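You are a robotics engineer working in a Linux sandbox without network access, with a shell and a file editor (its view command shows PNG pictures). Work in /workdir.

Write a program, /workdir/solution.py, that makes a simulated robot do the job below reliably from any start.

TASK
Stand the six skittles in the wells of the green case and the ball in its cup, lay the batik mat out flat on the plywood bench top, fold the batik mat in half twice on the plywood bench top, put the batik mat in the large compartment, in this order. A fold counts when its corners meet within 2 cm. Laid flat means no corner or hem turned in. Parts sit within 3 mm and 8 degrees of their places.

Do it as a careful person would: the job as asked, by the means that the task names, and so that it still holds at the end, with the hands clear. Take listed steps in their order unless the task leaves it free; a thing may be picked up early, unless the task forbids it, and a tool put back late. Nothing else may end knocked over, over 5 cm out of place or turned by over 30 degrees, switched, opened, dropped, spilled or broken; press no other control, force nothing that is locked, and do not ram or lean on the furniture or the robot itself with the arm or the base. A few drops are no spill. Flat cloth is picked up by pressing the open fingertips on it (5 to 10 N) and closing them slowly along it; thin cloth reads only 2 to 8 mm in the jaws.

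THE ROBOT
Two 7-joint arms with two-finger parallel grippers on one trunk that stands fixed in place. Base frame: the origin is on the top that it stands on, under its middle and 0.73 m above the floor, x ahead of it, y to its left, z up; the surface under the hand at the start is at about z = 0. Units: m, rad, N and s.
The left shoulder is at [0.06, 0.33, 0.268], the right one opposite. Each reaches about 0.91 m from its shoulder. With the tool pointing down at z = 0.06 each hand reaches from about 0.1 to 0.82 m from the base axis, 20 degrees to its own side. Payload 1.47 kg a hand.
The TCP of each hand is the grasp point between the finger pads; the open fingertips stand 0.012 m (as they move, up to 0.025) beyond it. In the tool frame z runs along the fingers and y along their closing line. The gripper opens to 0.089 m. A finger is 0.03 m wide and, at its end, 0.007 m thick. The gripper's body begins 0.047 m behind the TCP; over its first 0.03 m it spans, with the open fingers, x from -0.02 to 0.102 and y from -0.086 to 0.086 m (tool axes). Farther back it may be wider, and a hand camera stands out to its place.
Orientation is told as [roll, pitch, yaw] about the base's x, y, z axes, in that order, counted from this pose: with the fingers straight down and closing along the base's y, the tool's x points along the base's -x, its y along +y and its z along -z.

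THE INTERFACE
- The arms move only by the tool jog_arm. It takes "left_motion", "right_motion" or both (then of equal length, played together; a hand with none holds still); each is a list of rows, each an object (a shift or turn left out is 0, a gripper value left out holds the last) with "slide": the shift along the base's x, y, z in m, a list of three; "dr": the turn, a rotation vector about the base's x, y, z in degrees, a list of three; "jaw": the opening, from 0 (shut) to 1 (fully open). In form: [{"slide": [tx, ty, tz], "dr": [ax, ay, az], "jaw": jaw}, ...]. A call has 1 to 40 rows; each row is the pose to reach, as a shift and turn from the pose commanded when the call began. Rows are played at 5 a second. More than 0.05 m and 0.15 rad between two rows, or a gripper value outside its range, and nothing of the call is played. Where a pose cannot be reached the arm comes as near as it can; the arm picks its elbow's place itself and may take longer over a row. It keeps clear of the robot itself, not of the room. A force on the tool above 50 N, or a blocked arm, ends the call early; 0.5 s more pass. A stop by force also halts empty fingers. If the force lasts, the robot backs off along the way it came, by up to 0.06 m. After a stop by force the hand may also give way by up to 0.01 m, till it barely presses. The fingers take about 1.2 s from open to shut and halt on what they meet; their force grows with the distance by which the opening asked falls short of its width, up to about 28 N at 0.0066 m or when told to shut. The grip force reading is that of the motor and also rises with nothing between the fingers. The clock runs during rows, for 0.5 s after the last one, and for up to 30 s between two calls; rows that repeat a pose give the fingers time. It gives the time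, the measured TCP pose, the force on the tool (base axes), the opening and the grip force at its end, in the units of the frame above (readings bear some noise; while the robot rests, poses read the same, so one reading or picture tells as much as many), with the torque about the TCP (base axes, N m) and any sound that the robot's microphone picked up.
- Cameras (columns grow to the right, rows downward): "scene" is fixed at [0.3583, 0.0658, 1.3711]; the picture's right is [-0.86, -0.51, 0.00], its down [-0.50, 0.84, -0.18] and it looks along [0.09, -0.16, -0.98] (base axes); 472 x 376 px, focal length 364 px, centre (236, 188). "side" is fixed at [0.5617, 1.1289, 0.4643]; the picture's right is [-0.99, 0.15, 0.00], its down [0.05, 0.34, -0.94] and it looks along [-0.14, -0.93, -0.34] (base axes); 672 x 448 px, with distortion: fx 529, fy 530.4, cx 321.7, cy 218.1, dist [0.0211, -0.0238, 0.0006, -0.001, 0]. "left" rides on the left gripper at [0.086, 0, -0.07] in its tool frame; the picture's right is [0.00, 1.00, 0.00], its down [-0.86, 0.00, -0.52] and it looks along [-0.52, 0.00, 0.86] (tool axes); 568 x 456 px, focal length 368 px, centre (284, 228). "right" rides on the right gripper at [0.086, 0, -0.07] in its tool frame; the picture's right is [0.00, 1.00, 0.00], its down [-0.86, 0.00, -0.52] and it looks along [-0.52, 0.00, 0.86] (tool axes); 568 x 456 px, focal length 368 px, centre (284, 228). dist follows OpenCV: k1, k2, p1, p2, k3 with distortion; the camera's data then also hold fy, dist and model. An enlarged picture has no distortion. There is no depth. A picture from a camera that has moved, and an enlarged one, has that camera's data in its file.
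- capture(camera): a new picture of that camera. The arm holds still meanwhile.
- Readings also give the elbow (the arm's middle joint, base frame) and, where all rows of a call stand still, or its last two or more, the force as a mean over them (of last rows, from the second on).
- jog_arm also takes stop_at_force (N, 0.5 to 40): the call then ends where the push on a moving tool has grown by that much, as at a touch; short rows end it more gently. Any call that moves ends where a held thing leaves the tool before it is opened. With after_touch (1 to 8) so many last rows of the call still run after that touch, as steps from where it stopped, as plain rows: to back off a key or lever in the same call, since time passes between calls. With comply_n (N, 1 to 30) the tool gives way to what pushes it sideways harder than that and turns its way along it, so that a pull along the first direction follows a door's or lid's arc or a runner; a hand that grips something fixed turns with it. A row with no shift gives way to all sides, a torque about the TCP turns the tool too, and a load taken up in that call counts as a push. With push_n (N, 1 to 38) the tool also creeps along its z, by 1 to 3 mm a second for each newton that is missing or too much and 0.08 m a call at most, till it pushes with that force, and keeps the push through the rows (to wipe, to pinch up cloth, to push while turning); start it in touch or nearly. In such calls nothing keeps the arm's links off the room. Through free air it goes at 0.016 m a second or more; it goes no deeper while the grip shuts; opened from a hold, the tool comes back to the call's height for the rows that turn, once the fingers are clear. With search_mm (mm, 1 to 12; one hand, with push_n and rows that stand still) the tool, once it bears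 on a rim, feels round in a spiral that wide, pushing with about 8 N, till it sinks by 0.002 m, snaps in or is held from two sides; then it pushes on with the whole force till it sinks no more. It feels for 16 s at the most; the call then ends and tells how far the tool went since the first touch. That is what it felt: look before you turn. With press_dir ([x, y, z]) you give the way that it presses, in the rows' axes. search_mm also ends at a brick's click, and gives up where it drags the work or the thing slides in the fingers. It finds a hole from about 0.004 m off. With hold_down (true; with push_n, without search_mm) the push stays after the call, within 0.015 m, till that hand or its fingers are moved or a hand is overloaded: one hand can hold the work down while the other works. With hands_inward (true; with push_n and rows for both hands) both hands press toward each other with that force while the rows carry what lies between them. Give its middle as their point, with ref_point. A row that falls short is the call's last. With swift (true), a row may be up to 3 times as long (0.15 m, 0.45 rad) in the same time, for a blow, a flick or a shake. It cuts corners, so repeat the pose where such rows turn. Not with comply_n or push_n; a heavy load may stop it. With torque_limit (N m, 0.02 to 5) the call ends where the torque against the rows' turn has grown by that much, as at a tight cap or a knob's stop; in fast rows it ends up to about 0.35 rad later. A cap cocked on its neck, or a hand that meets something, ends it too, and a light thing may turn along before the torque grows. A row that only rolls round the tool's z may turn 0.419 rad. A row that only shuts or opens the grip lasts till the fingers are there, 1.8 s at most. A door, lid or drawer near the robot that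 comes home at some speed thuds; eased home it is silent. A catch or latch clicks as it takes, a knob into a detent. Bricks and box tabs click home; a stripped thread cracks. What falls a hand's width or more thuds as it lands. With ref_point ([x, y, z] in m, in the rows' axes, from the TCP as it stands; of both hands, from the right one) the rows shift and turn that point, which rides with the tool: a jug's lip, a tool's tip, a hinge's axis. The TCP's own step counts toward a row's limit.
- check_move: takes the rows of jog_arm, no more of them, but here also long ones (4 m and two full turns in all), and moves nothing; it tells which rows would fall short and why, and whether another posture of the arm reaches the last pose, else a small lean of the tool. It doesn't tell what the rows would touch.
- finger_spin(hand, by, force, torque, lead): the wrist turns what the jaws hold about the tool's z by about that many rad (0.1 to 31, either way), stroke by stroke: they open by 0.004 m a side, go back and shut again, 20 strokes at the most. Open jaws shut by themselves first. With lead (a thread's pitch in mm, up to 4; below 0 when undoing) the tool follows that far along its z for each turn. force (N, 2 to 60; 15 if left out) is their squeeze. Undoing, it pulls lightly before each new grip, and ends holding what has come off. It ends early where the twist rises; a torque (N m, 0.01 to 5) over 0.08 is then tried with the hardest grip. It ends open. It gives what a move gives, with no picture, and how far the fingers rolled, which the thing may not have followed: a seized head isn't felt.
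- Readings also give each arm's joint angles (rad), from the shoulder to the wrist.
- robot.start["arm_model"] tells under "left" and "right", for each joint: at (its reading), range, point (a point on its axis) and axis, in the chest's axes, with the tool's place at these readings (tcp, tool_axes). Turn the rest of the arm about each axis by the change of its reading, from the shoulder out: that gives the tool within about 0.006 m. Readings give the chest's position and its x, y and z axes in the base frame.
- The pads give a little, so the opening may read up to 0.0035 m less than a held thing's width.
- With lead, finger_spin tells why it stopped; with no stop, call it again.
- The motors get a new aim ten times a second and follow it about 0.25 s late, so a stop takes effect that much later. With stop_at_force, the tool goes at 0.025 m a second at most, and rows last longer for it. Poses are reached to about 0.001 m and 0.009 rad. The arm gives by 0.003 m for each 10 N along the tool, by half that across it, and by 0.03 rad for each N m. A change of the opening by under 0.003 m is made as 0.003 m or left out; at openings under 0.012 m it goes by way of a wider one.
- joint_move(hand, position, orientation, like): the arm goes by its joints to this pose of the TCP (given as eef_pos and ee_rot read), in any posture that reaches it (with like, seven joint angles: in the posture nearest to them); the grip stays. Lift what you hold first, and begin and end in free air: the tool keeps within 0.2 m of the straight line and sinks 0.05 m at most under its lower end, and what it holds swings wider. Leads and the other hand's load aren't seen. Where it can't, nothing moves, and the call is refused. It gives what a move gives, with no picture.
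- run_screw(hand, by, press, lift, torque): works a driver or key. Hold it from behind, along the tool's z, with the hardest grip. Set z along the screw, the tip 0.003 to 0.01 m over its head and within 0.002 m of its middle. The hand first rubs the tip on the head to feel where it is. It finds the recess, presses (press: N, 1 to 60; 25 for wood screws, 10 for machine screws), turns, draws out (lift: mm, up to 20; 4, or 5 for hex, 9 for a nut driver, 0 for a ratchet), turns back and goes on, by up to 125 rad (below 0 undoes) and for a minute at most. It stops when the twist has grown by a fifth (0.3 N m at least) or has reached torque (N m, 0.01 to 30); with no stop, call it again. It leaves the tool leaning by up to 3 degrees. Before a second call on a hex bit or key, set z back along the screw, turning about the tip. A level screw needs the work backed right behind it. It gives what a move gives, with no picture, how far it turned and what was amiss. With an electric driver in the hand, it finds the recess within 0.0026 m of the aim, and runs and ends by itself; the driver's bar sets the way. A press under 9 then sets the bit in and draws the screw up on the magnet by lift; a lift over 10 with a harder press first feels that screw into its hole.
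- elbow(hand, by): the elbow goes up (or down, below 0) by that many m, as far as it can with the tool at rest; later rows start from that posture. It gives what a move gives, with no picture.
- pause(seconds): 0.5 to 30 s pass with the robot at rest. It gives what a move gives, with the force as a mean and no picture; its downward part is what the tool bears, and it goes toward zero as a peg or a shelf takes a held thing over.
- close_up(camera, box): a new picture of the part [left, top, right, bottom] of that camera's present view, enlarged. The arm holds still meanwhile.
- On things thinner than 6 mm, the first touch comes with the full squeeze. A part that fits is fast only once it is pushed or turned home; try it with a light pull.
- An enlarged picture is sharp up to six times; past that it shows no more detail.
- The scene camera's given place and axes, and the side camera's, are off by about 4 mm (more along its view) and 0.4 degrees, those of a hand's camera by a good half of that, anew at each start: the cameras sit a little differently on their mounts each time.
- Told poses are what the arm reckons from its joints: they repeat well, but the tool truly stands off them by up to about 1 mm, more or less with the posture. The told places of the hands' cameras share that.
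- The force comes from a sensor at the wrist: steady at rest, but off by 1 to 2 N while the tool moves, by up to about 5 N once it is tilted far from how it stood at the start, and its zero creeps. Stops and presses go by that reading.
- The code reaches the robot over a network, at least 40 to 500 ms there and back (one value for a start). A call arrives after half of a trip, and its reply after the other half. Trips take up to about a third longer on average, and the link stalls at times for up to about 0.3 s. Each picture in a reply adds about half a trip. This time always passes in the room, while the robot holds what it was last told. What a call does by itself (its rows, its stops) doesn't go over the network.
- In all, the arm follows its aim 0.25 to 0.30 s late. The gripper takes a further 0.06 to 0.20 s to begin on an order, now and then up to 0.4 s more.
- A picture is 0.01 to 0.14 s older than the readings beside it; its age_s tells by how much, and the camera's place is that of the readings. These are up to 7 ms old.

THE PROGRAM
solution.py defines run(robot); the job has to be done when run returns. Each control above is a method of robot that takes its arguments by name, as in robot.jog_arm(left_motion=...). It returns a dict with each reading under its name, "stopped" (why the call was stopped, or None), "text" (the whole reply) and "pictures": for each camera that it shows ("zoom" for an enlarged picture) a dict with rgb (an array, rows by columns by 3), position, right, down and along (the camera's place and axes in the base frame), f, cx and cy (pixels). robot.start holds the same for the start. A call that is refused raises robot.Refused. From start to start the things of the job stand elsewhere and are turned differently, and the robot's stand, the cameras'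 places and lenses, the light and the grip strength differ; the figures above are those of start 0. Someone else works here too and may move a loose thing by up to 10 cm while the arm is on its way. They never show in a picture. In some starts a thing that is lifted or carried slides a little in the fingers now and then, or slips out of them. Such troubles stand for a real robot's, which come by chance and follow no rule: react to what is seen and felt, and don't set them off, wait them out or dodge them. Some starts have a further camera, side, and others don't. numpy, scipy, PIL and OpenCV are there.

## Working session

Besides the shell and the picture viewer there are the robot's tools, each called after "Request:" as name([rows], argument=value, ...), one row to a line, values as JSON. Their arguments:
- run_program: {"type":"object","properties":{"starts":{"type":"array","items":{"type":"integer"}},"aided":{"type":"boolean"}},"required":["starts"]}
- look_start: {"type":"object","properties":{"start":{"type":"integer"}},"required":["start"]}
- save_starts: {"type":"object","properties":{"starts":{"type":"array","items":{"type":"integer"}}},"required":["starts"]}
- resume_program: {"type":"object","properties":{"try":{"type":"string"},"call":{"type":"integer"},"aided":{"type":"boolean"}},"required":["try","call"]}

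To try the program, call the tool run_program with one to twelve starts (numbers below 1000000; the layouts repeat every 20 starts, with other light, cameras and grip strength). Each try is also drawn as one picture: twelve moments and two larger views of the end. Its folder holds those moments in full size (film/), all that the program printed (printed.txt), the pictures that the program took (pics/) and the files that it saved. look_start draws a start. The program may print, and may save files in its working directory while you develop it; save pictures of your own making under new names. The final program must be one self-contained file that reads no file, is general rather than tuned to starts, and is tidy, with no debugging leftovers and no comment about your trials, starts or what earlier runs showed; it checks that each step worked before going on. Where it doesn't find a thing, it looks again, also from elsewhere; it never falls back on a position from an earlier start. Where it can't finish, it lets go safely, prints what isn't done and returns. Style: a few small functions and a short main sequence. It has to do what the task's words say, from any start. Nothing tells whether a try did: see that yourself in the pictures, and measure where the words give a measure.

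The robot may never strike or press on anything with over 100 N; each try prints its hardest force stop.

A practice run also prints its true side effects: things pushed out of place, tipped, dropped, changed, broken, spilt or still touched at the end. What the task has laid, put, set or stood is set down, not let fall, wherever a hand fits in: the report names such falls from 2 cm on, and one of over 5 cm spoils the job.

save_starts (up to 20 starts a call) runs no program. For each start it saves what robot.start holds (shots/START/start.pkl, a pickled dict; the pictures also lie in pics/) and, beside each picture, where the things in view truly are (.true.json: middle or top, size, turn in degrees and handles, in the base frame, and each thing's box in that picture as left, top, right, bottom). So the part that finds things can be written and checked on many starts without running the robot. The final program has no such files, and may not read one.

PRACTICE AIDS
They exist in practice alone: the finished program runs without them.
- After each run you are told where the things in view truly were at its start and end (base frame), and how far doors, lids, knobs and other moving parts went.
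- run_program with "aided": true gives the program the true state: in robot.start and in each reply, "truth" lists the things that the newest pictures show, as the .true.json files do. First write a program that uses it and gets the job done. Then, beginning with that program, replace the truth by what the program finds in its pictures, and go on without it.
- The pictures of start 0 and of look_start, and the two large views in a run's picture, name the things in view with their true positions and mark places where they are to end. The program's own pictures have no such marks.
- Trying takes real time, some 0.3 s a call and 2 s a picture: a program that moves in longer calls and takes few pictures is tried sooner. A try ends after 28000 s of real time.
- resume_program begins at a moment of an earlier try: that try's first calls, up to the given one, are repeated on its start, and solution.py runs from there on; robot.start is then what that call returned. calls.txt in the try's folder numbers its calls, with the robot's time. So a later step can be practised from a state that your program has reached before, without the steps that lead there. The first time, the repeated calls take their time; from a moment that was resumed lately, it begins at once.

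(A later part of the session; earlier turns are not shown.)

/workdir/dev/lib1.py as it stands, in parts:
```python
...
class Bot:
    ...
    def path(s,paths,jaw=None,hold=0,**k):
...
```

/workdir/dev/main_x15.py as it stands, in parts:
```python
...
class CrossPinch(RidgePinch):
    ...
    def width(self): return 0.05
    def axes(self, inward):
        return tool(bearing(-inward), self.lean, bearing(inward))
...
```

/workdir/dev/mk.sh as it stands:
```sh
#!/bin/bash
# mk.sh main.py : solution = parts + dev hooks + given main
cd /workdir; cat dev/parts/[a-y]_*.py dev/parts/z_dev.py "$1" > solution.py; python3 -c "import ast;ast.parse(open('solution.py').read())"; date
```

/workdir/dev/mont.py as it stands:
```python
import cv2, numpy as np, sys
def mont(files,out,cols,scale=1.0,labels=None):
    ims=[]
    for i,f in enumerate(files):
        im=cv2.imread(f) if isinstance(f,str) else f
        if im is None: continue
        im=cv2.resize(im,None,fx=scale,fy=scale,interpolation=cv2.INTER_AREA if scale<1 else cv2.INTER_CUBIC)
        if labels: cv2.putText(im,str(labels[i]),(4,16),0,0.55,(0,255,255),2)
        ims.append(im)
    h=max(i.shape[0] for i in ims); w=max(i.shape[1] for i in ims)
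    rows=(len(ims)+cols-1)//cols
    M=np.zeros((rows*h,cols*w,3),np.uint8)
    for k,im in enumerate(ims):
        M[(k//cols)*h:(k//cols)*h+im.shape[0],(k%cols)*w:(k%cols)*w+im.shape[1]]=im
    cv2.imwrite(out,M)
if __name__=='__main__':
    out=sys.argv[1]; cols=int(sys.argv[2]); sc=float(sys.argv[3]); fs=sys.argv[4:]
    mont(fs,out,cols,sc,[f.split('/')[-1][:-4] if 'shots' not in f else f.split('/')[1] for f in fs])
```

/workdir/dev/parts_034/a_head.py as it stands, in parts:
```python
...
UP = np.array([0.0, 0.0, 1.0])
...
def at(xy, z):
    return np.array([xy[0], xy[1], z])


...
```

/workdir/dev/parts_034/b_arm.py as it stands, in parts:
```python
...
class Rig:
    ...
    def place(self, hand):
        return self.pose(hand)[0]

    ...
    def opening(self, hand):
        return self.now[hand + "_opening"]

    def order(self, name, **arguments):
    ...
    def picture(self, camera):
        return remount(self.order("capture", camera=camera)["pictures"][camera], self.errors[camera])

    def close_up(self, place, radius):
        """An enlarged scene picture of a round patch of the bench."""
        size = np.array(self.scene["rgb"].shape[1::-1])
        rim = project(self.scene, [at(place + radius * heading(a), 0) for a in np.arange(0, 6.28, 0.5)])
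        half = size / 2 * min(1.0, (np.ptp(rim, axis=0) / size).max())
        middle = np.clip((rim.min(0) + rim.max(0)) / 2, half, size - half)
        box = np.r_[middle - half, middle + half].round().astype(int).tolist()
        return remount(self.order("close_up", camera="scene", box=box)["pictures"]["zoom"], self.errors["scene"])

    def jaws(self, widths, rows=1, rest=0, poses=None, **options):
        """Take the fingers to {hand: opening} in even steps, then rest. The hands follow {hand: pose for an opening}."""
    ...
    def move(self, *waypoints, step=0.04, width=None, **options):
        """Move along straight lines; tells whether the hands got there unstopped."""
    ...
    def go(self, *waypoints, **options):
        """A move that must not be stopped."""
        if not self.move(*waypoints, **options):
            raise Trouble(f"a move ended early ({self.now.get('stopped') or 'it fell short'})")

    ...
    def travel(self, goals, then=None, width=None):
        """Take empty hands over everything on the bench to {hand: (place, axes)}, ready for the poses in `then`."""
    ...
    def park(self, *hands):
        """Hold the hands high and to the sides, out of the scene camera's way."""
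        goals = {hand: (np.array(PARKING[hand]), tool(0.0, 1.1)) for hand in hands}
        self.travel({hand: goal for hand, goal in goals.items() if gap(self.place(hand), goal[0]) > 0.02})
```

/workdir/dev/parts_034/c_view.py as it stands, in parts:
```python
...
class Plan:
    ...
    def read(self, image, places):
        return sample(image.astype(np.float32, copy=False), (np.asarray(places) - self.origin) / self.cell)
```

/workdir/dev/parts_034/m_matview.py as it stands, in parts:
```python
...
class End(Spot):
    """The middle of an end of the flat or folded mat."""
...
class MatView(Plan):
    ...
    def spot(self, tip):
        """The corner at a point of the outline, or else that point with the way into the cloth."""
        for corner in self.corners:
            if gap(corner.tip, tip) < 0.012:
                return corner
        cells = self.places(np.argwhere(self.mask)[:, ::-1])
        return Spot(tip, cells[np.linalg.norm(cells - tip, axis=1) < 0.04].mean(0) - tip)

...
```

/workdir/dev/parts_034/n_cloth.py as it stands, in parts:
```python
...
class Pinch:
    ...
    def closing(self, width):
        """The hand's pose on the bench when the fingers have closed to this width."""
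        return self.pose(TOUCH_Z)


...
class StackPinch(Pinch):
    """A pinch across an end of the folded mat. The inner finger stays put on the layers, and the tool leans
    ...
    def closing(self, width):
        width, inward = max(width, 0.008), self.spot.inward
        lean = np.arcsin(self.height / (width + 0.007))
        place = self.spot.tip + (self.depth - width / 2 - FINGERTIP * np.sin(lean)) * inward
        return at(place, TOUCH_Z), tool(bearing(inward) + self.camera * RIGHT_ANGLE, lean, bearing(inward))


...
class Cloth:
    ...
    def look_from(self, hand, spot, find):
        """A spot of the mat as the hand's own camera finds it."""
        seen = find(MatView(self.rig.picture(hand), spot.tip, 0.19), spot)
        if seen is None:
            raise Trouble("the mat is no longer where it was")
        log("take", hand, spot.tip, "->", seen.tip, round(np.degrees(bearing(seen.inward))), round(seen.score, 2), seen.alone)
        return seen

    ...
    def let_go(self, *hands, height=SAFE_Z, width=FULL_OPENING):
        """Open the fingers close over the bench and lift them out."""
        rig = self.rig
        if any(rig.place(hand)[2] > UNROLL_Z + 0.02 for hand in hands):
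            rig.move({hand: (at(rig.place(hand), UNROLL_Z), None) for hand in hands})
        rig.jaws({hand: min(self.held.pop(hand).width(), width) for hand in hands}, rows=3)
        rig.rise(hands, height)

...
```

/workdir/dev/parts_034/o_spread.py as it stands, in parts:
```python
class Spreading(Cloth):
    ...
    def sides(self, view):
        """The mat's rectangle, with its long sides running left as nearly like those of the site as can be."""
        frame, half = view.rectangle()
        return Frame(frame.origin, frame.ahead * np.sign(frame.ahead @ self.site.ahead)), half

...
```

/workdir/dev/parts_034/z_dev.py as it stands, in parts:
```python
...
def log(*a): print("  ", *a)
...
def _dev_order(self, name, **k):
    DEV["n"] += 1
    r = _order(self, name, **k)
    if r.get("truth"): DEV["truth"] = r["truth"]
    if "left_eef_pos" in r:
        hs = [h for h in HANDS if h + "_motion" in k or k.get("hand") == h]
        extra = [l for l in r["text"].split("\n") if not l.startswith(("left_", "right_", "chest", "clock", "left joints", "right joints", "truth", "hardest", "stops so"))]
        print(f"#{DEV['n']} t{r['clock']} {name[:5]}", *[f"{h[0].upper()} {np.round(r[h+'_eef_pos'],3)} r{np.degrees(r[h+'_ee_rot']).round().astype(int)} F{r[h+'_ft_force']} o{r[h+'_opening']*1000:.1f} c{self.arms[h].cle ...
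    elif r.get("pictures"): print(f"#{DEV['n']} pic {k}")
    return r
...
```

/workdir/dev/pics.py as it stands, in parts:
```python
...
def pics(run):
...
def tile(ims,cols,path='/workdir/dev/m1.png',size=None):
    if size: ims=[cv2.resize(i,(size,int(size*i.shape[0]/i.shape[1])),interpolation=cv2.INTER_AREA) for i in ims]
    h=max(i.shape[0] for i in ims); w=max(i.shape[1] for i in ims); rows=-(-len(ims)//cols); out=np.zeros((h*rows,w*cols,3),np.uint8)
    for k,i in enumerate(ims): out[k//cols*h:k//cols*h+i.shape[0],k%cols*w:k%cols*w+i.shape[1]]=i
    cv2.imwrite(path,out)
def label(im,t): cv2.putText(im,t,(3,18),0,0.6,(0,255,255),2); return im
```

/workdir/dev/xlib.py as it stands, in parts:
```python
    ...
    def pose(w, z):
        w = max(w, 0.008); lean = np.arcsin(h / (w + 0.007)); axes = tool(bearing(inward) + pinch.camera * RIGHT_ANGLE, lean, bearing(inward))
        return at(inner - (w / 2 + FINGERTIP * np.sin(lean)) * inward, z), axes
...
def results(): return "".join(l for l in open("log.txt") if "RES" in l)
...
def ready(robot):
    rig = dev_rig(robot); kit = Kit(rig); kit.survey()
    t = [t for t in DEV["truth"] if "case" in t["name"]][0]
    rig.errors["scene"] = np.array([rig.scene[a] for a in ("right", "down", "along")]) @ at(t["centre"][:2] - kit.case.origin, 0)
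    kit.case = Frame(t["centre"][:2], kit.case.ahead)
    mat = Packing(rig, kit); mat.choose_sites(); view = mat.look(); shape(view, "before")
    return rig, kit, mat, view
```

```bash
cd /workdir/dev; cat main_x16.py main_x17.py main_x19.py; cat t7.py pics.py ed.py lg.sh last.sh; ls /workdir/runs | tail -50 | tr '\n' ' '
```

```text
exec(open("/workdir/dev/xlib.py").read())
def variant():
    n = int(open("/workdir/dev/counter").read()); open("/workdir/dev/counter", "w").write(str(n + 1)); return n
def work(robot):
    off, depth = [(0.045, 0.032), (0.025, 0.032)][variant()]
    rig = dev_rig(robot); kit = Kit(rig); kit.survey(); mat = Packing(rig, kit); mat.choose_sites(); view = mat.look(); shape(view, "before")
    frame, (short, long) = mat.sides(view)
    def find(view, spot):
        end = view.match_end(End(spot.tip - off * frame.ahead, spot.inward, short)); return End(end.tip + off * frame.ahead, end.inward, short)
    pinch = StackPinch(End(frame(off, -long), frame.left, short), -1, depth, 2); pinch.find = find
    mat.take({"right": pinch}); rig.picture("right")
    start, target = rig.place("right")[:2], End(pinch.spot.tip + 2 * long * frame.left, -frame.left, short)
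    def arc(*stations):
        end = target.tip + (pinch.depth + 0.011) * target.inward + 0.002 * frame.ahead
        return ({"right": (at(start + share * (end - start), z), None)} for share, z in stations)
    mat.carry(*arc((0.2, 0.11), (0.5, 0.17), (0.7, 0.16)), step=0.025); peek(rig, at(frame.origin, 0.06), 0.2)
    target = mat.look_from("right", target, find)
    mat.carry(*arc((0.9, 0.11), (1.0, 0.07)), step=0.02); peek(rig, at(frame.origin, 0.06), 0.2); rig.picture("right")
    mat.let_go("right"); rig.park(*HANDS); view = mat.look(); DEV["closeups"] = True; note(mat, view, 2, view.lies_folded(SHORT / 2, LONG / 2))
    return NOTES
exec(open("/workdir/dev/xlib.py").read())
def work(robot):
    high, low, off, flip, stroke = VARIANTS[variant()]
    rig = dev_rig(robot); kit = Kit(rig); kit.survey(); mat = Packing(rig, kit); mat.choose_sites(); view = mat.look(); shape(view, "before")
    end = mat.crease(view); stack("start", bearing(-end.inward))
    if flip: end = End(end.tip + 0.203 * end.inward, -end.inward, end.half_width)
    a0 = bearing(-end.inward); side = left_of(heading(a0))
    def find(view, spot):
        e = view.match_end(End(spot.tip - off * side, spot.inward, end.half_width)); return End(e.tip + off * side, e.inward, e.half_width)
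    pinch = StackPinch(End(end.tip + off * side, end.inward, end.half_width), 1, 0.036, 4); pinch.find = find
    mat.poses = lambda pinch, path: [rig.arms["left"].leaning(at(np.r_[x, y] + LEAD * heading(a) + off * left_of(heading(a)), np.interp(z, (0.04, 0.05, 0.07, 0.085), (0.04, low, (high + low) / 2, high))), pinch.axes(-heading(a))) for x, y, a, z in path]
    transfer, entry = mat.plan(pinch, np.r_[end.tip + (LEAD + 0.03) * end.inward, a0, 0.04])
    mat.take({"left": pinch}, {"left": [pinch.pose(0.02), *transfer, *entry]})
    def snap(tag):
        peek(rig, at(rig.place("left"), 0.03) - 0.06 * at(heading(angle()), 0), 0.14); rig.picture("scene"); stack(tag + " z%.3f" % rig.place("left")[2], angle() + flip * np.pi)
    def angle(): return bearing(rig.pose("left")[1][:, 0]) - pinch.camera * RIGHT_ANGLE + np.pi
    mat.carry(*({"left": pose} for pose in transfer)); snap("staged")
    for part in np.array_split(np.arange(len(entry)), 4):
        mat.carry(*({"left": entry[i]} for i in part)); snap("entry")
    a = angle(); mat.let_go("left", width=0.033)
    if stroke:
        f = Frame(rig.place("left")[:2], heading(a)); axes = rig.pose("left")[1]
        for z in stroke:
            rig.go({"left": (at(f(-0.05, 0.035), 0.06), axes)}, {"left": (at(f(-0.05, 0.035), TOUCH_Z + 0.004 + z), axes)}, width=0.0, step=0.02)
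            rig.go({"left": (at(f(-0.14, 0.035), TOUCH_Z + 0.004 + z), axes)}, step=0.01); rig.rise(["left"], 0.1); rig.picture("left"); stack(f"stroke {z}", a)
    rig.park("left"); view = mat.look(); stack("end", a + flip * np.pi); DEV["closeups"] = True; note(mat, view, 3, True)
    return results()
VARIANTS = [(0.07, 0.045, -0.02, 1, ()), (0.07, 0.045, 0.035, 0, ()), (0.15, 0.06, 0, 0, (0.009, 0.006, 0.003))]
exec(open("/workdir/dev/xlib.py").read())
def work(robot):
    rig, kit, mat, view = ready(robot)
    end = mat.crease(view); a = bearing(-end.inward); f = Frame(view.rectangle()[0].origin, heading(a)); stack("start", a)
    def drag(p, way, force, axes):
        rig.travel({"left": (at(p, 0.06), axes)}, None, 0.06)
        rig.move({"left": (at(p, 0.03), axes)}, stop_at_force=5); rig.jaws({"left": 0.06}, rest=4, push_n=force)
        rig.move({"left": (rig.place("left") + at(way, 0), None)}, step=0.005, push_n=force)
        rig.rise(["left"], 0.17); rig.picture("left"); true_mat(); stack(f"drag {way} {force}", a)
    axes = tool(a)
    drag(f(0.075, 0), 0.03 * f.ahead, 10, axes)
    drag(f(-0.03, 0), -0.03 * f.ahead, 10, axes)
    drag(f(0, 0), 0.03 * f.left, 20, axes)
    return results()
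from pics import *
ims=[]
for n in map(int,sys.argv[2:]):
    run=f'/workdir/runs/{sys.argv[1]}_start{n}'
    P=pics(run); k0=[k for k,(f,l) in enumerate(P) if any('site' in x for x in l)][0]; c=0
    for f,l in P[k0:]:
        t=' '.join(l)
        if 'take' in t or 'area' in t:
            ims.append(label(cv2.imread(f),f"{n} {l[0].split()[0]} {'L' if 'take left' in t else 'R' if 'take right' in t else ''}")); c+=1
            if c==12: break
    ims+=[np.zeros_like(ims[0])]*(12-c)
tile(ims,6,size=330)
"""pics(run): list of (call index, file, following log lines)"""
from devlib import *
def pics(run):
    L=open(run+'/log.txt').read().split('\n'); files=sorted(f for f in glob.glob(run+'/pics/*.png') if '/000_' not in f)
    idx=[i for i,l in enumerate(L) if l.startswith('#') and ' pic ' in l]
    out=[]
    for i,f in zip(idx,files[len(files)-len(idx):]):
        j=i+1
        while j<len(L) and not L[j].startswith('#'): j+=1
        out.append((f,L[i:j]))
    return out
def tile(ims,cols,path='/workdir/dev/m1.png',size=None):
    if size: ims=[cv2.resize(i,(size,int(size*i.shape[0]/i.shape[1])),interpolation=cv2.INTER_AREA) for i in ims]
    h=max(i.shape[0] for i in ims); w=max(i.shape[1] for i in ims); rows=-(-len(ims)//cols); out=np.zeros((h*rows,w*cols,3),np.uint8)
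    for k,i in enumerate(ims): out[k//cols*h:k//cols*h+i.shape[0],k%cols*w:k%cols*w+i.shape[1]]=i
    cv2.imwrite(path,out)
def label(im,t): cv2.putText(im,t,(3,18),0,0.6,(0,255,255),2); return im
def sub(path,*pairs):
    path='/workdir/dev/'+path; s=open(path).read()
    for a,b in pairs:
        assert a in s,(path,a[:60]); s=s.replace(a,b)
    open(path,'w').write(s)
def cut(path,start,end,new):
    path='/workdir/dev/'+path; s=open(path).read(); i=s.index(start); j=s.index(end,i+1) if end else len(s); open(path,'w').write(s[:i]+new+s[j:])
#!/bin/bash
# lg.sh run : condensed log
grep -v "^   site" $1/log.txt | grep -E "^   [ a-zM][a-zA]|stopped|leant|Trouble|flat" | sed -e 's/ {}//; s/\[\[/[/; s/\]\]/]/; s/\b0\.\([0-9]\)/.\1/g; s/, /,/g; s/np.float64//g' | cut -c1-${W:-230}
#!/bin/bash
# last.sh [cols] [scale] : print the newest run and tile its pictures
cd /workdir; R=$(ls -d runs/* | tail -1); echo $R; sed -e 's/ {}//; s/\b0\.\([0-9]\)/.\1/g; s/, /,/g; s/; the commanded.*//' $R/log.txt | cut -c1-${W:-220}
python3 dev/mont.py dev/m1.png ${1:-3} ${2:-1} $(ls $R/pics/*.png | grep -v /000_ | tail -${N:-12}); date
021_start11 022_start11 023_start11 024_start11 025_start11 026_start11 027_start20 027_start21 027_start22 027_start23 027_start24 027_start25 027_start26 027_start27 027_start28 027_start29 027_start30 027_start31 028_start30 029_start30 030_start30 031_start30 032_start23 033_start30 034_start32 034_start33 034_start34 034_start35 034_start36 034_start37 034_start38 034_start39 034_start40 034_start41 034_start43 034_start45 035_start30 036_start30 037_start30 038_start30 039_start30 040_start30 041_start30 042_start30 043_start30 044_start30 045_start30 046_start30 047_start30 048_start30 
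```

```bash
cd /workdir/dev; cat > main_x20.py <<'EOF'
exec(open("/workdir/dev/xlib.py").read())
def load(rig, hand):
    r = rig.now; axes = rig.pose(hand)[1]
    return np.array(r[hand + "_ft_force"]) @ axes, np.array(r[hand + "_moment"]) @ axes
def work(robot):
    rig, kit, mat, view = ready(robot)
    frame, (short, long) = mat.sides(view); hand = "right"
    pinch = StackPinch(End(frame(0, -long), frame.left, short), -1, 0.032, 2)
    rig.travel({hand: pinch.pose(0.17)}, {hand: [pinch.pose(z) for z in (0.1, 0.02, 0.1, 0.17)]}, 0.04)
    pinch.spot = mat.look_from(hand, pinch.spot, pinch.find); pinch.spot.tip = pinch.spot.tip + 0.025 * frame.ahead
    w = pinch.width()
    rig.go({hand: pinch.pose(0.04)}, width=w); rig.order("pause", seconds=0.5); f0, m0 = load(rig, hand)
    def rep(tag):
        f, m = load(rig, hand); ax = rig.pose(hand)[1]
        print("RES", tag, "F", np.round(f - f0, 1), "M", np.round(m - m0, 3), "z %.1f" % (rig.place(hand)[2] * 1000), "h %.1f" % (1000 * (ax[:2, 2] @ pinch.spot.inward) * (rig.opening(hand) + 0.007)), "o %.1f" % (1000 * rig.opening(hand)))
    for force in (7, 14):
        for h in (0, 0.001, 0.002, 0.003, 0.004):
            pinch.height = h; p, ax = pinch.closing(w)
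            rig.go({hand: (p + 0.008 * UP, ax)}); rig.move({hand: (p + 0.003 * UP, ax)}, stop_at_force=10)
            rig.jaws({hand: w}, rest=8, push_n=force, hold_down=True); rep(f"{force} {h}")
    pinch.height = 0.002; p, ax = pinch.closing(w)
    rig.go({hand: (p + 0.008 * UP, ax)}); rig.move({hand: (p + 0.003 * UP, ax)}, stop_at_force=10); rig.jaws({hand: w}, rest=4, push_n=7, hold_down=True)
    for w in (0.033, 0.025, 0.018, 0.012, 0.0):
        rig.jaws({hand: w}, 2, 2, {hand: pinch.closing}, push_n=7, hold_down=True); rep(f"w {w}"); rig.picture(hand)
    rig.move({hand: (at(rig.place(hand), 0.047), pinch.axes(pinch.spot.inward))}); rep("up"); rig.picture(hand)
    return results()
EOF
./mk.sh dev/main_x20.py; python3 - <<'EOF'
import sys; sys.path.insert(0,'/workdir/dev')
from pics import *
ims=[]
for n in (33,35,36,37,39,40,41,43,45):
    P=pics(f'/workdir/runs/034_start{n}')
    k=[i for i,(f,l) in enumerate(P) if any('MAT held' in x for x in l)]
    if k: ims.append(label(cv2.imread(P[k[0]][0]),str(n)))
tile(ims,3,size=560)
EOF
```

```text
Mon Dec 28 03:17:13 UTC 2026
```

Request:
resume_program(try="027_start30", call=235, aided=true)

```text
start 30: the program ran to its end; ended at 473 s after 44 calls; force stops 0; side effects: game mat is still touched; picture: runs/049_start30/film.png
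truly, at the start (base frame, m): green game case middle [0.667, 0.127, 0.012], turned 172.0 degrees; red ball middle [0.556, 0.092, 0.02], turned 172.0 degrees; wooden skittle middle [0.755, 0.11, 0.041], turned 172.0 degrees; wooden skittle middle [0.687, 0.114, 0.041], turned 172.0 degrees; wooden skittle middle [0.621, 0.128, 0.041], turned 172.0 degrees; wooden skittle middle [0.738, 0.021, 0.041], turned 172.0 degrees; wooden skittle middle [0.672, 0.036, 0.041], turned 172.0 degrees; wooden skittle middle [0.604, 0.04, 0.041], turned 172.0 degrees; batik mat middle [0.438, 0.165, 0.021], its own corners [[0.494, 0.091, 0.001], [0.332, 0.145, 0.001], [0.384, 0.111, 0.019], [0.538, 0.197, 0.001]], 22% lying open; plywood bench top top [0.546, -0.058, 0.0], turned -180.0 degrees; large compartment top [0.66, 0.079, 0.004], turned 172.0 degrees
truly, at the end (base frame, m): green game case middle [0.667, 0.127, 0.012], turned 172.0 degrees; red ball middle [0.577, 0.258, 0.024], turned -177.0 degrees; wooden skittle middle [0.787, 0.234, 0.041], turned 172.0 degrees; wooden skittle middle [0.748, 0.197, 0.041], turned 172.0 degrees; wooden skittle middle [0.678, 0.206, 0.041], turned 172.0 degrees; wooden skittle middle [0.609, 0.216, 0.041], turned 172.0 degrees; wooden skittle middle [0.649, 0.253, 0.041], turned 172.0 degrees; wooden skittle middle [0.718, 0.243, 0.041], turned 172.0 degrees; batik mat middle [0.413, -0.091, 0.002], its own corners [[0.558, -0.249, 0.001], [0.38, 0.126, 0.001], [0.388, 0.124, 0.001], [0.556, -0.251, 0.006]], 51% lying open; plywood bench top top [0.546, -0.058, 0.0], turned -180.0 degrees; large compartment top [0.66, 0.079, 0.004], turned 172.0 degrees; teal t-shirt middle [0.895, -0.201, 0.032], its own corners (two of the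 hem, then the upper outer ends) [[0.891, -0.122, 0.001], [0.899, -0.194, 0.001], [0.797, -0.25, 0.001], [0.972, -0.146, 0.001]], the middle of its top edge [0.873, -0.285, 0.005], 20% lying open
Trouble('a move ended early (it fell short)')
```

View /workdir/dev/m1.png

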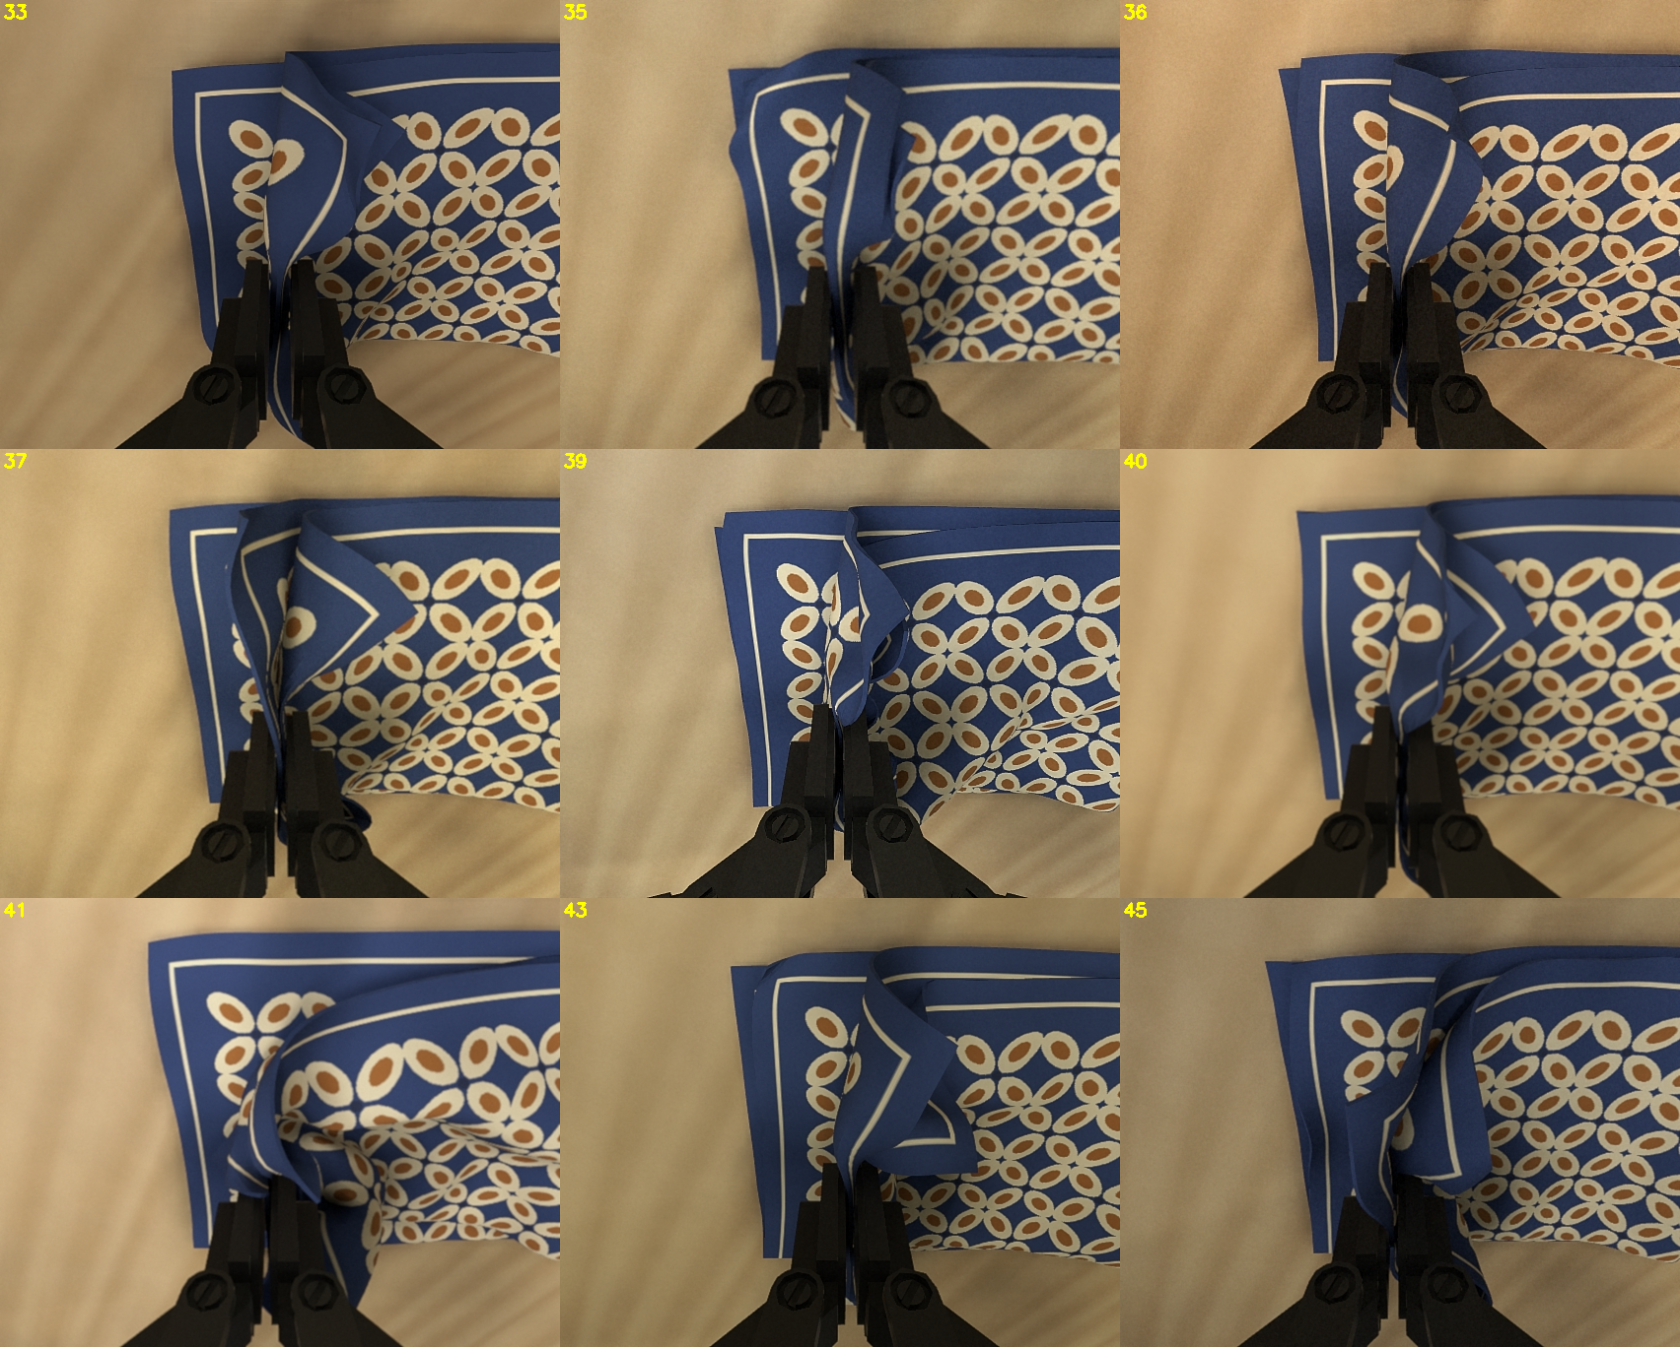

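```bash
cd /workdir; tail -30 runs/049_start30/log.txt | cut -c1-220
```

```text
#27 t451.4 jog_a R [ 0.511 -0.256  0.029] r[   0    0 -155] F[0.1, 0.4, 0.1] o40.3 c0.14 s0.6
#28 t454.0 jog_a R [ 0.513 -0.254  0.024] r[   0    0 -155] F[-2.2, 3.2, 13.2] o42.5 c0.14 s0.6
RES 14 0 F [ -0.9  -3.6 -13. ] M [ 0.265  0.024 -0.   ] z 24.4 h 0.2 o 42.5
#29 t455.0 jog_a R [ 0.509 -0.259  0.027] r[  -1    0 -155] F[-0.2, 0.1, 0.2] o40.3 c0.14 s0.6
#30 t456.0 jog_a R [ 0.512 -0.257  0.03 ] r[  -1    0 -155] F[-0.3, 0.7, 0.2] o40.3 c0.14 s0.6
#31 t458.6 jog_a R [ 0.513 -0.256  0.025] r[  -1    0 -155] F[-3.3, 1.0, 14.0] o41.9 c0.14 s0.6
RES 14 0.001 F [ -2.7  -2.3 -13.8] M [ 0.279 -0.124 -0.025] z 24.7 h 1.2 o 41.9
#32 t459.5 jog_a R [ 0.509 -0.258  0.027] r[  -2   -1 -155] F[-0.2, 0.3, 0.2] o40.3 c0.14 s0.6
#33 t460.5 jog_a R [ 0.512 -0.259  0.03 ] r[  -2    0 -155] F[-0.1, 0.2, 0.0] o40.3 c0.13 s0.6
#34 t463.0 jog_a R [ 0.513 -0.258  0.025] r[  -2    0 -155] F[-3.5, 0.9, 13.7] o41.6 c0.13 s0.6
RES 14 0.002 F [ -3.   -2.5 -13.4] M [ 0.206 -0.136  0.007] z 25.0 h 1.9 o 41.6
#35 t464.0 jog_a R [ 0.51  -0.258  0.027] r[  -3    0 -155] F[-0.2, 0.4, 0.0] o40.3 c0.13 s0.5
#36 t465.0 jog_a R [ 0.512 -0.257  0.029] r[  -3    0 -155] F[0.0, 0.5, -0.2] o40.3 c0.13 s0.6
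#37 t467.6 jog_a R [ 0.513 -0.259  0.024] r[  -3    0 -155] F[-4.3, -1.8, 14.9] o41.9 c0.13 s0.6
RES 14 0.003 F [ -4.9  -0.6 -14.7] M [ 0.029 -0.06   0.066] z 24.4 h 2.7 o 41.9
#38 t468.5 jog_a R [ 0.51  -0.257  0.028] r[  -5    0 -155] F[0.0, 0.3, 0.2] o40.3 c0.13 s0.5
#39 t469.5 jog_a R [ 0.513 -0.258  0.03 ] r[  -5    0 -155] F[0.1, 0.2, -0.1] o40.3 c0.13 s0.5
#40 t472.2 jog_a R [ 0.514 -0.261  0.024] r[  -4    0 -155] F[-2.6, -3.6, 13.4] o42.5 c0.13 s0.5
RES 14 0.004 F [ -4.1   1.5 -13.3] M [-0.144 -0.16   0.075] z 24.2 h 3.6 o 42.5
#41 t473.2 jog_a R [ 0.509 -0.254  0.027] r[  -3    0 -155] F[0.2, 0.3, -0.1] o40.3 c0.13 s0.5
Traceback (most recent call last):
  File "solution.py", line 1640, in main
    try: note = work(robot)
                ~~~~^^^^^^^
  File "solution.py", line 1692, in work
    rig.go({hand: (p + 0.008 * UP, ax)}); rig.move({hand: (p + 0.003 * UP, ax)}, stop_at_force=10); rig.jaws({hand: w}, rest=4, push_n=7, hold_down=True)
    ~~~~~~^^^^^^^^^^^^^^^^^^^^^^^^^^^^^^
  File "solution.py", line 319, in go
    raise Trouble(f"a move ended early ({self.now.get('stopped') or 'it fell short'})")
<run_path>.Trouble: a move ended early (it fell short)
```

```bash
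cd /workdir; grep RES runs/049_start30/log.txt | cut -c1-220; python3 - <<'EOF'
import sys; sys.path.insert(0,'/workdir/dev')
from pics import *
for n in (33,36,37,39,40,41,43,45):
    L=open(f'/workdir/runs/034_start{n}/log.txt').read().split('\n')
    k=[i for i,l in enumerate(L) if 'MAT held' in l][0]
    j=max(i for i in range(k) if 'step1' in L[i])
    print(n); print('\n'.join(l[:150] for l in L[j:k] if ('jog_a R' in l and (' 0.02' in l or ' 0.03' in l or ' 0.04' in l))))
EOF
```

```text
RES 7 0 F [-0.9 -0.5 -6.5] M [ 0.145  0.045 -0.01 ] z 25.8 h 0.4 o 40.9
RES 7 0.001 F [-1.1 -0.3 -6.5] M [ 0.189  0.021 -0.02 ] z 25.8 h 0.9 o 40.9
RES 7 0.002 F [-2.4 -0.8 -6.9] M [ 0.041  0.007 -0.019] z 24.8 h 1.9 o 40.9
RES 7 0.003 F [-2.1 -0.2 -6.8] M [-0.149 -0.033  0.034] z 25.1 h 2.8 o 41.2
RES 7 0.004 F [-1.9  0.6 -6.8] M [-0.179 -0.134  0.042] z 25.0 h 3.5 o 41.2
RES 14 0 F [ -0.9  -3.6 -13. ] M [ 0.265  0.024 -0.   ] z 24.4 h 0.2 o 42.5
RES 14 0.001 F [ -2.7  -2.3 -13.8] M [ 0.279 -0.124 -0.025] z 24.7 h 1.2 o 41.9
RES 14 0.002 F [ -3.   -2.5 -13.4] M [ 0.206 -0.136  0.007] z 25.0 h 1.9 o 41.6
RES 14 0.003 F [ -4.9  -0.6 -14.7] M [ 0.029 -0.06   0.066] z 24.4 h 2.7 o 41.9
RES 14 0.004 F [ -4.1   1.5 -13.3] M [-0.144 -0.16   0.075] z 24.2 h 3.6 o 42.5
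33
#271 t457.6 jog_a R [ 0.526 -0.26   0.03 ] r[  -2    0 -146] F[-0.2, 0.2, -0.1] o39.9 c0.13 s0.6
#272 t459.0 jog_a R [ 0.527 -0.26   0.025] r[  -2    0 -146] F[-3.1, -0.3, 8.6] o40.5 c0.13 s0.6
#273 t466.6 jog_a R [ 0.52  -0.25   0.026] r[  -7    0 -146] F[-1.1, -1.4, 8.2] o7.2 c0.13 s0.6
#274 t467.4 jog_a R [ 0.518 -0.248  0.043] r[   0    0 -145] F[0.1, 0.8, -0.3] o7.2 c0.15 s0.6
#279 t474.6 jog_a R [0.323 0.038 0.07 ] r[   0    0 -145] F[-0.5, 0.2, -0.6] o7.2 c0.05 s0.5
36
#278 t474.1 jog_a R [ 0.521 -0.252  0.031] r[  -2    0 -155] F[-0.1, -0.1, -0.2] o39.7 c0.14 s0.6
#279 t475.5 jog_a R [ 0.522 -0.252  0.025] r[  -2    0 -155] F[-3.5, -0.6, 8.6] o40.3 c0.14 s0.6
#280 t483.2 jog_a R [ 0.517 -0.239  0.026] r[  -8    0 -155] F[0.4, -0.4, 5.8] o4.3 c0.14 s0.6
#281 t484.3 jog_a R [ 0.515 -0.238  0.043] r[   0    0 -155] F[0.0, -0.3, -0.4] o4.3 c0.16 s0.6
#284 t489.1 jog_a R [0.388 0.044 0.11 ] r[   0    0 -155] F[-0.3, -0.3, 0.0] o4.3 c0.03 s0.7
37
#281 t575.1 jog_a R [ 0.519 -0.241  0.031] r[  -2    0 -155] F[-0.3, 0.2, -0.3] o40.0 c0.15 s0.6
#282 t576.8 jog_a R [ 0.52  -0.241  0.025] r[  -2    0 -155] F[-3.6, -0.6, 9.5] o40.5 c0.15 s0.6
#283 t584.8 jog_a R [ 0.515 -0.228  0.026] r[  -8    0 -155] F[0.0, -0.5, 7.6] o6.0 c0.14 s0.6
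#284 t586.7 jog_a R [ 0.514 -0.228  0.043] r[   0    0 -155] F[-0.4, 0.2, -0.4] o3.2 c0.15 s0.6
39
#251 t432.2 jog_a R [ 0.482 -0.248  0.03 ] r[  -2    0 -155] F[-0.1, 0.5, 0.3] o40.4 c0.14 s0.6
#252 t433.8 jog_a R [ 0.482 -0.248  0.025] r[  -2    0 -155] F[-2.4, -0.1, 8.6] o40.8 c0.14 s0.6
#253 t441.5 jog_a R [ 0.477 -0.235  0.026] r[  -7    0 -155] F[0.3, 0.5, 4.8] o4.4 c0.14 s0.5
#254 t442.9 jog_a R [ 0.475 -0.235  0.045] r[   0    0 -155] F[0.2, 0.5, 0.2] o2.7 c0.14 s0.5
#257 t448.0 jog_a R [0.355 0.034 0.12 ] r[   0    0 -155] F[0.1, 0.5, 0.3] o2.7 c0.03 s0.7
40
#251 t507.5 jog_a R [ 0.539 -0.221  0.03 ] r[  -3    0 -155] F[0.1, -0.2, -0.2] o40.0 c0.17 s0.7
#252 t509.3 jog_a R [ 0.54  -0.221  0.025] r[  -3    0 -156] F[-4.0, -1.3, 10.8] o40.3 c0.17 s0.7
#253 t513.0 jog_a R [ 0.535 -0.208  0.026] r[  -8    1 -155] F[1.0, -0.6, 6.8] o3.5 c0.16 s0.6
#254 t514.4 jog_a R [ 0.534 -0.208  0.043] r[   0   -1 -155] F[0.3, 0.4, 0.3] o3.5 c0.16 s0.7
41
#256 t420.6 jog_a R [ 0.489 -0.285  0.03 ] r[  -2    0 -155] F[0.4, 0.1, -0.5] o40.5 c0.11 s0.5
#257 t422.0 jog_a R [ 0.489 -0.286  0.025] r[  -2    0 -156] F[-3.9, -1.3, 10.3] o41.1 c0.11 s0.5
#258 t429.6 jog_a R [ 0.484 -0.272  0.026] r[  -8    0 -155] F[-0.5, -0.4, 8.5] o4.4 c0.11 s0.5
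#259 t431.1 jog_a R [ 0.482 -0.272  0.043] r[   0    0 -156] F[0.2, -0.2, -0.6] o2.7 c0.13 s0.5
#265 t439.0 jog_a R [0.341 0.041 0.07 ] r[   0    0 -156] F[0.0, 0.0, -0.4] o2.7 c0.05 s0.5
43
#250 t468.9 jog_a R [ 0.52  -0.252  0.03 ] r[  -3    0 -154] F[0.8, 0.6, -0.1] o40.3 c0.14 s0.6
#251 t470.6 jog_a R [ 0.52  -0.252  0.025] r[  -3    0 -154] F[-2.9, -0.1, 8.8] o41.2 c0.14 s0.6
#252 t474.1 jog_a R [ 0.515 -0.239  0.026] r[  -8    0 -154] F[0.5, 0.9, 7.7] o3.2 c0.13 s0.6
#253 t475.3 jog_a R [ 0.512 -0.239  0.043] r[   0    0 -154] F[0.5, 0.0, -0.7] o3.2 c0.15 s0.6
45
#292 t541.6 jog_a R [ 0.52 -0.24  0.03] r[  -2    0 -155] F[-0.4, 0.3, 0.4] o39.7 c0.15 s0.6
#293 t543.2 jog_a R [ 0.52  -0.239  0.025] r[  -2    0 -155] F[-1.8, -0.1, 8.8] o40.5 c0.15 s0.6
#294 t546.6 jog_a R [ 0.514 -0.226  0.026] r[  -8    0 -155] F[-0.9, 0.9, 7.0] o2.7 c0.15 s0.6
#295 t547.8 jog_a R [ 0.513 -0.227  0.044] r[   0    0 -155] F[-0.1, 0.7, 0.0] o2.7 c0.15 s0.6
```

```bash
cd /workdir/dev; cat > main_x20.py <<'EOF'
exec(open("/workdir/dev/xlib.py").read())
def load(rig, hand):
    r = rig.now; axes = rig.pose(hand)[1]
    return np.array(r[hand + "_ft_force"]) @ axes, np.array(r[hand + "_moment"]) @ axes
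def work(robot):
    rig, kit, mat, view = ready(robot)
    frame, (short, long) = mat.sides(view)
    for hand, s in (("right", -1), ("left", 1)):
        pinch = StackPinch(End(frame(0, s * long), -s * frame.left, short), s, 0.032, 2)
        rig.travel({hand: pinch.pose(0.17)}, {hand: [pinch.pose(z) for z in (0.1, 0.02, 0.1, 0.17)]}, 0.04)
        pinch.spot = mat.look_from(hand, pinch.spot, pinch.find); pinch.spot.tip = pinch.spot.tip + (short - 0.017) * frame.ahead
        w = pinch.width()
        if s > 0: pinch.height = 0.0012
        rig.go({hand: pinch.pose(0.04)}, width=w); rig.order("pause", seconds=0.5); f0, m0 = load(rig, hand)
        def rep(tag):
            f, m = load(rig, hand); ax = rig.pose(hand)[1]
            print("RES", tag, "F", np.round(f - f0, 1), "M", np.round(m - m0, 3), "z %.1f" % (rig.place(hand)[2] * 1000), "h %.1f" % (1000 * (ax[:2, 2] @ pinch.spot.inward) * (rig.opening(hand) + 0.007)), "o %.1f" % (1000 * rig.opening(hand)))
            rig.order("close_up", camera=hand, box=[184, 200, 384, 360])
        p, ax = pinch.closing(w)
        rig.move({hand: (p + 0.004 * UP, ax)}, stop_at_force=10); rig.jaws({hand: w}, rest=4, push_n=7, hold_down=True)
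        for w in (0.033, 0.025, 0.018, 0.012, 0.0):
            rig.jaws({hand: w}, 2, 2, {hand: pinch.closing}, push_n=7, hold_down=True); rep(f"w {w}")
        rig.move({hand: (at(rig.place(hand), 0.047), pinch.axes(pinch.spot.inward))}); rep("up")
        mat.held[hand] = pinch; mat.let_go(hand); rig.park(hand)
    return results()
EOF
./mk.sh dev/main_x20.py
```

```text
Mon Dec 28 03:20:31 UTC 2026
```

Request:
resume_program(try="027_start30", call=235, aided=true)

```text
start 30: the program ran to its end; ended at 486 s after 52 calls; force stops 0; side effects: none; picture: runs/050_start30/film.png
truly, at the start (base frame, m): green game case middle [0.667, 0.127, 0.012], turned 172.0 degrees; red ball middle [0.556, 0.092, 0.02], turned 172.0 degrees; wooden skittle middle [0.755, 0.11, 0.041], turned 172.0 degrees; wooden skittle middle [0.687, 0.114, 0.041], turned 172.0 degrees; wooden skittle middle [0.621, 0.128, 0.041], turned 172.0 degrees; wooden skittle middle [0.738, 0.021, 0.041], turned 172.0 degrees; wooden skittle middle [0.672, 0.036, 0.041], turned 172.0 degrees; wooden skittle middle [0.604, 0.04, 0.041], turned 172.0 degrees; batik mat middle [0.438, 0.165, 0.021], its own corners [[0.494, 0.091, 0.001], [0.332, 0.145, 0.001], [0.384, 0.111, 0.019], [0.538, 0.197, 0.001]], 22% lying open; plywood bench top top [0.546, -0.058, 0.0], turned -180.0 degrees; large compartment top [0.66, 0.079, 0.004], turned 172.0 degrees
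truly, at the end (base frame, m): green game case middle [0.667, 0.127, 0.012], turned 172.0 degrees; red ball middle [0.577, 0.258, 0.024], turned -177.0 degrees; wooden skittle middle [0.787, 0.234, 0.041], turned 172.0 degrees; wooden skittle middle [0.748, 0.197, 0.041], turned 172.0 degrees; wooden skittle middle [0.678, 0.206, 0.041], turned 172.0 degrees; wooden skittle middle [0.609, 0.216, 0.041], turned 172.0 degrees; wooden skittle middle [0.649, 0.253, 0.041], turned 172.0 degrees; wooden skittle middle [0.718, 0.243, 0.041], turned 172.0 degrees; batik mat middle [0.414, -0.087, 0.002], its own corners [[0.558, -0.241, 0.001], [0.384, 0.123, 0.001], [0.39, 0.123, 0.007], [0.554, -0.241, 0.013]], 51% lying open; plywood bench top top [0.546, -0.058, 0.0], turned -180.0 degrees; large compartment top [0.66, 0.079, 0.004], turned 172.0 degrees
RES w 0.033 F [-0.9 -0.4 -7.5] M [ 0.169 -0.032 -0.034] z 26.0 h 2.0 o 33.1
RES w 0.025 F [ 0.   0.5 -7.1] M [0.086 0.053 0.001] z 26.5 h 1.8 o 23.2
RES w 0.018 F [-0.1 -1.2 -6.9] M [ 0.13   0.028 -0.017] z 26.6 h 2.0 o 18.4
RES w 0.012 F [ 0.2  0.4 -5.5] M [ 0.073  0.081 -0.002] z 26.5 h 2.0 o 12.1
RES w 0.0 F [-0.4 -0.5 -7.3] M [ 0.01   0.028 -0.006] z 26.5 h 1.4 o 3.6
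RES up F [-0.3 -0.3  0.2] M [-0.003  0.054  0.011] z 43.3 h 0.0 o 3.2
RES w 0.033 F [-0.8 -0.4 -7.7] M [-0.135 -0.019  0.008] z 25.3 h 1.6 o 33.1
RES w 0.025 F [-0.5  0.4 -7.1] M [-0.134  0.003  0.009] z 26.4 h 1.3 o 23.6
RES w 0.018 F [-0.3 -0.2 -6.2] M [-0.102  0.028  0.001] z 26.4 h 1.3 o 17.6
RES w 0.012 F [-0.7 -0.  -8.1] M [-0.053  0.018  0.001] z 26.2 h 1.2 o 10.8
RES w 0.0 F [-0.5  0.4 -7.3] M [-0.062  0.036  0.002] z 26.3 h 1.1 o 6.5
RES up F [ 0.6 -0.5  0.2] M [-0.105 -0.082 -0.009] z 42.9 h -0.1 o 5.9
```

```bash
cd /workdir; R=$(ls -d runs/* | tail -1); python3 dev/mont.py dev/m1.png 3 0.9 $(ls $R/pics/*zoom*.png | tail -12)
```

```text
(no output)
```

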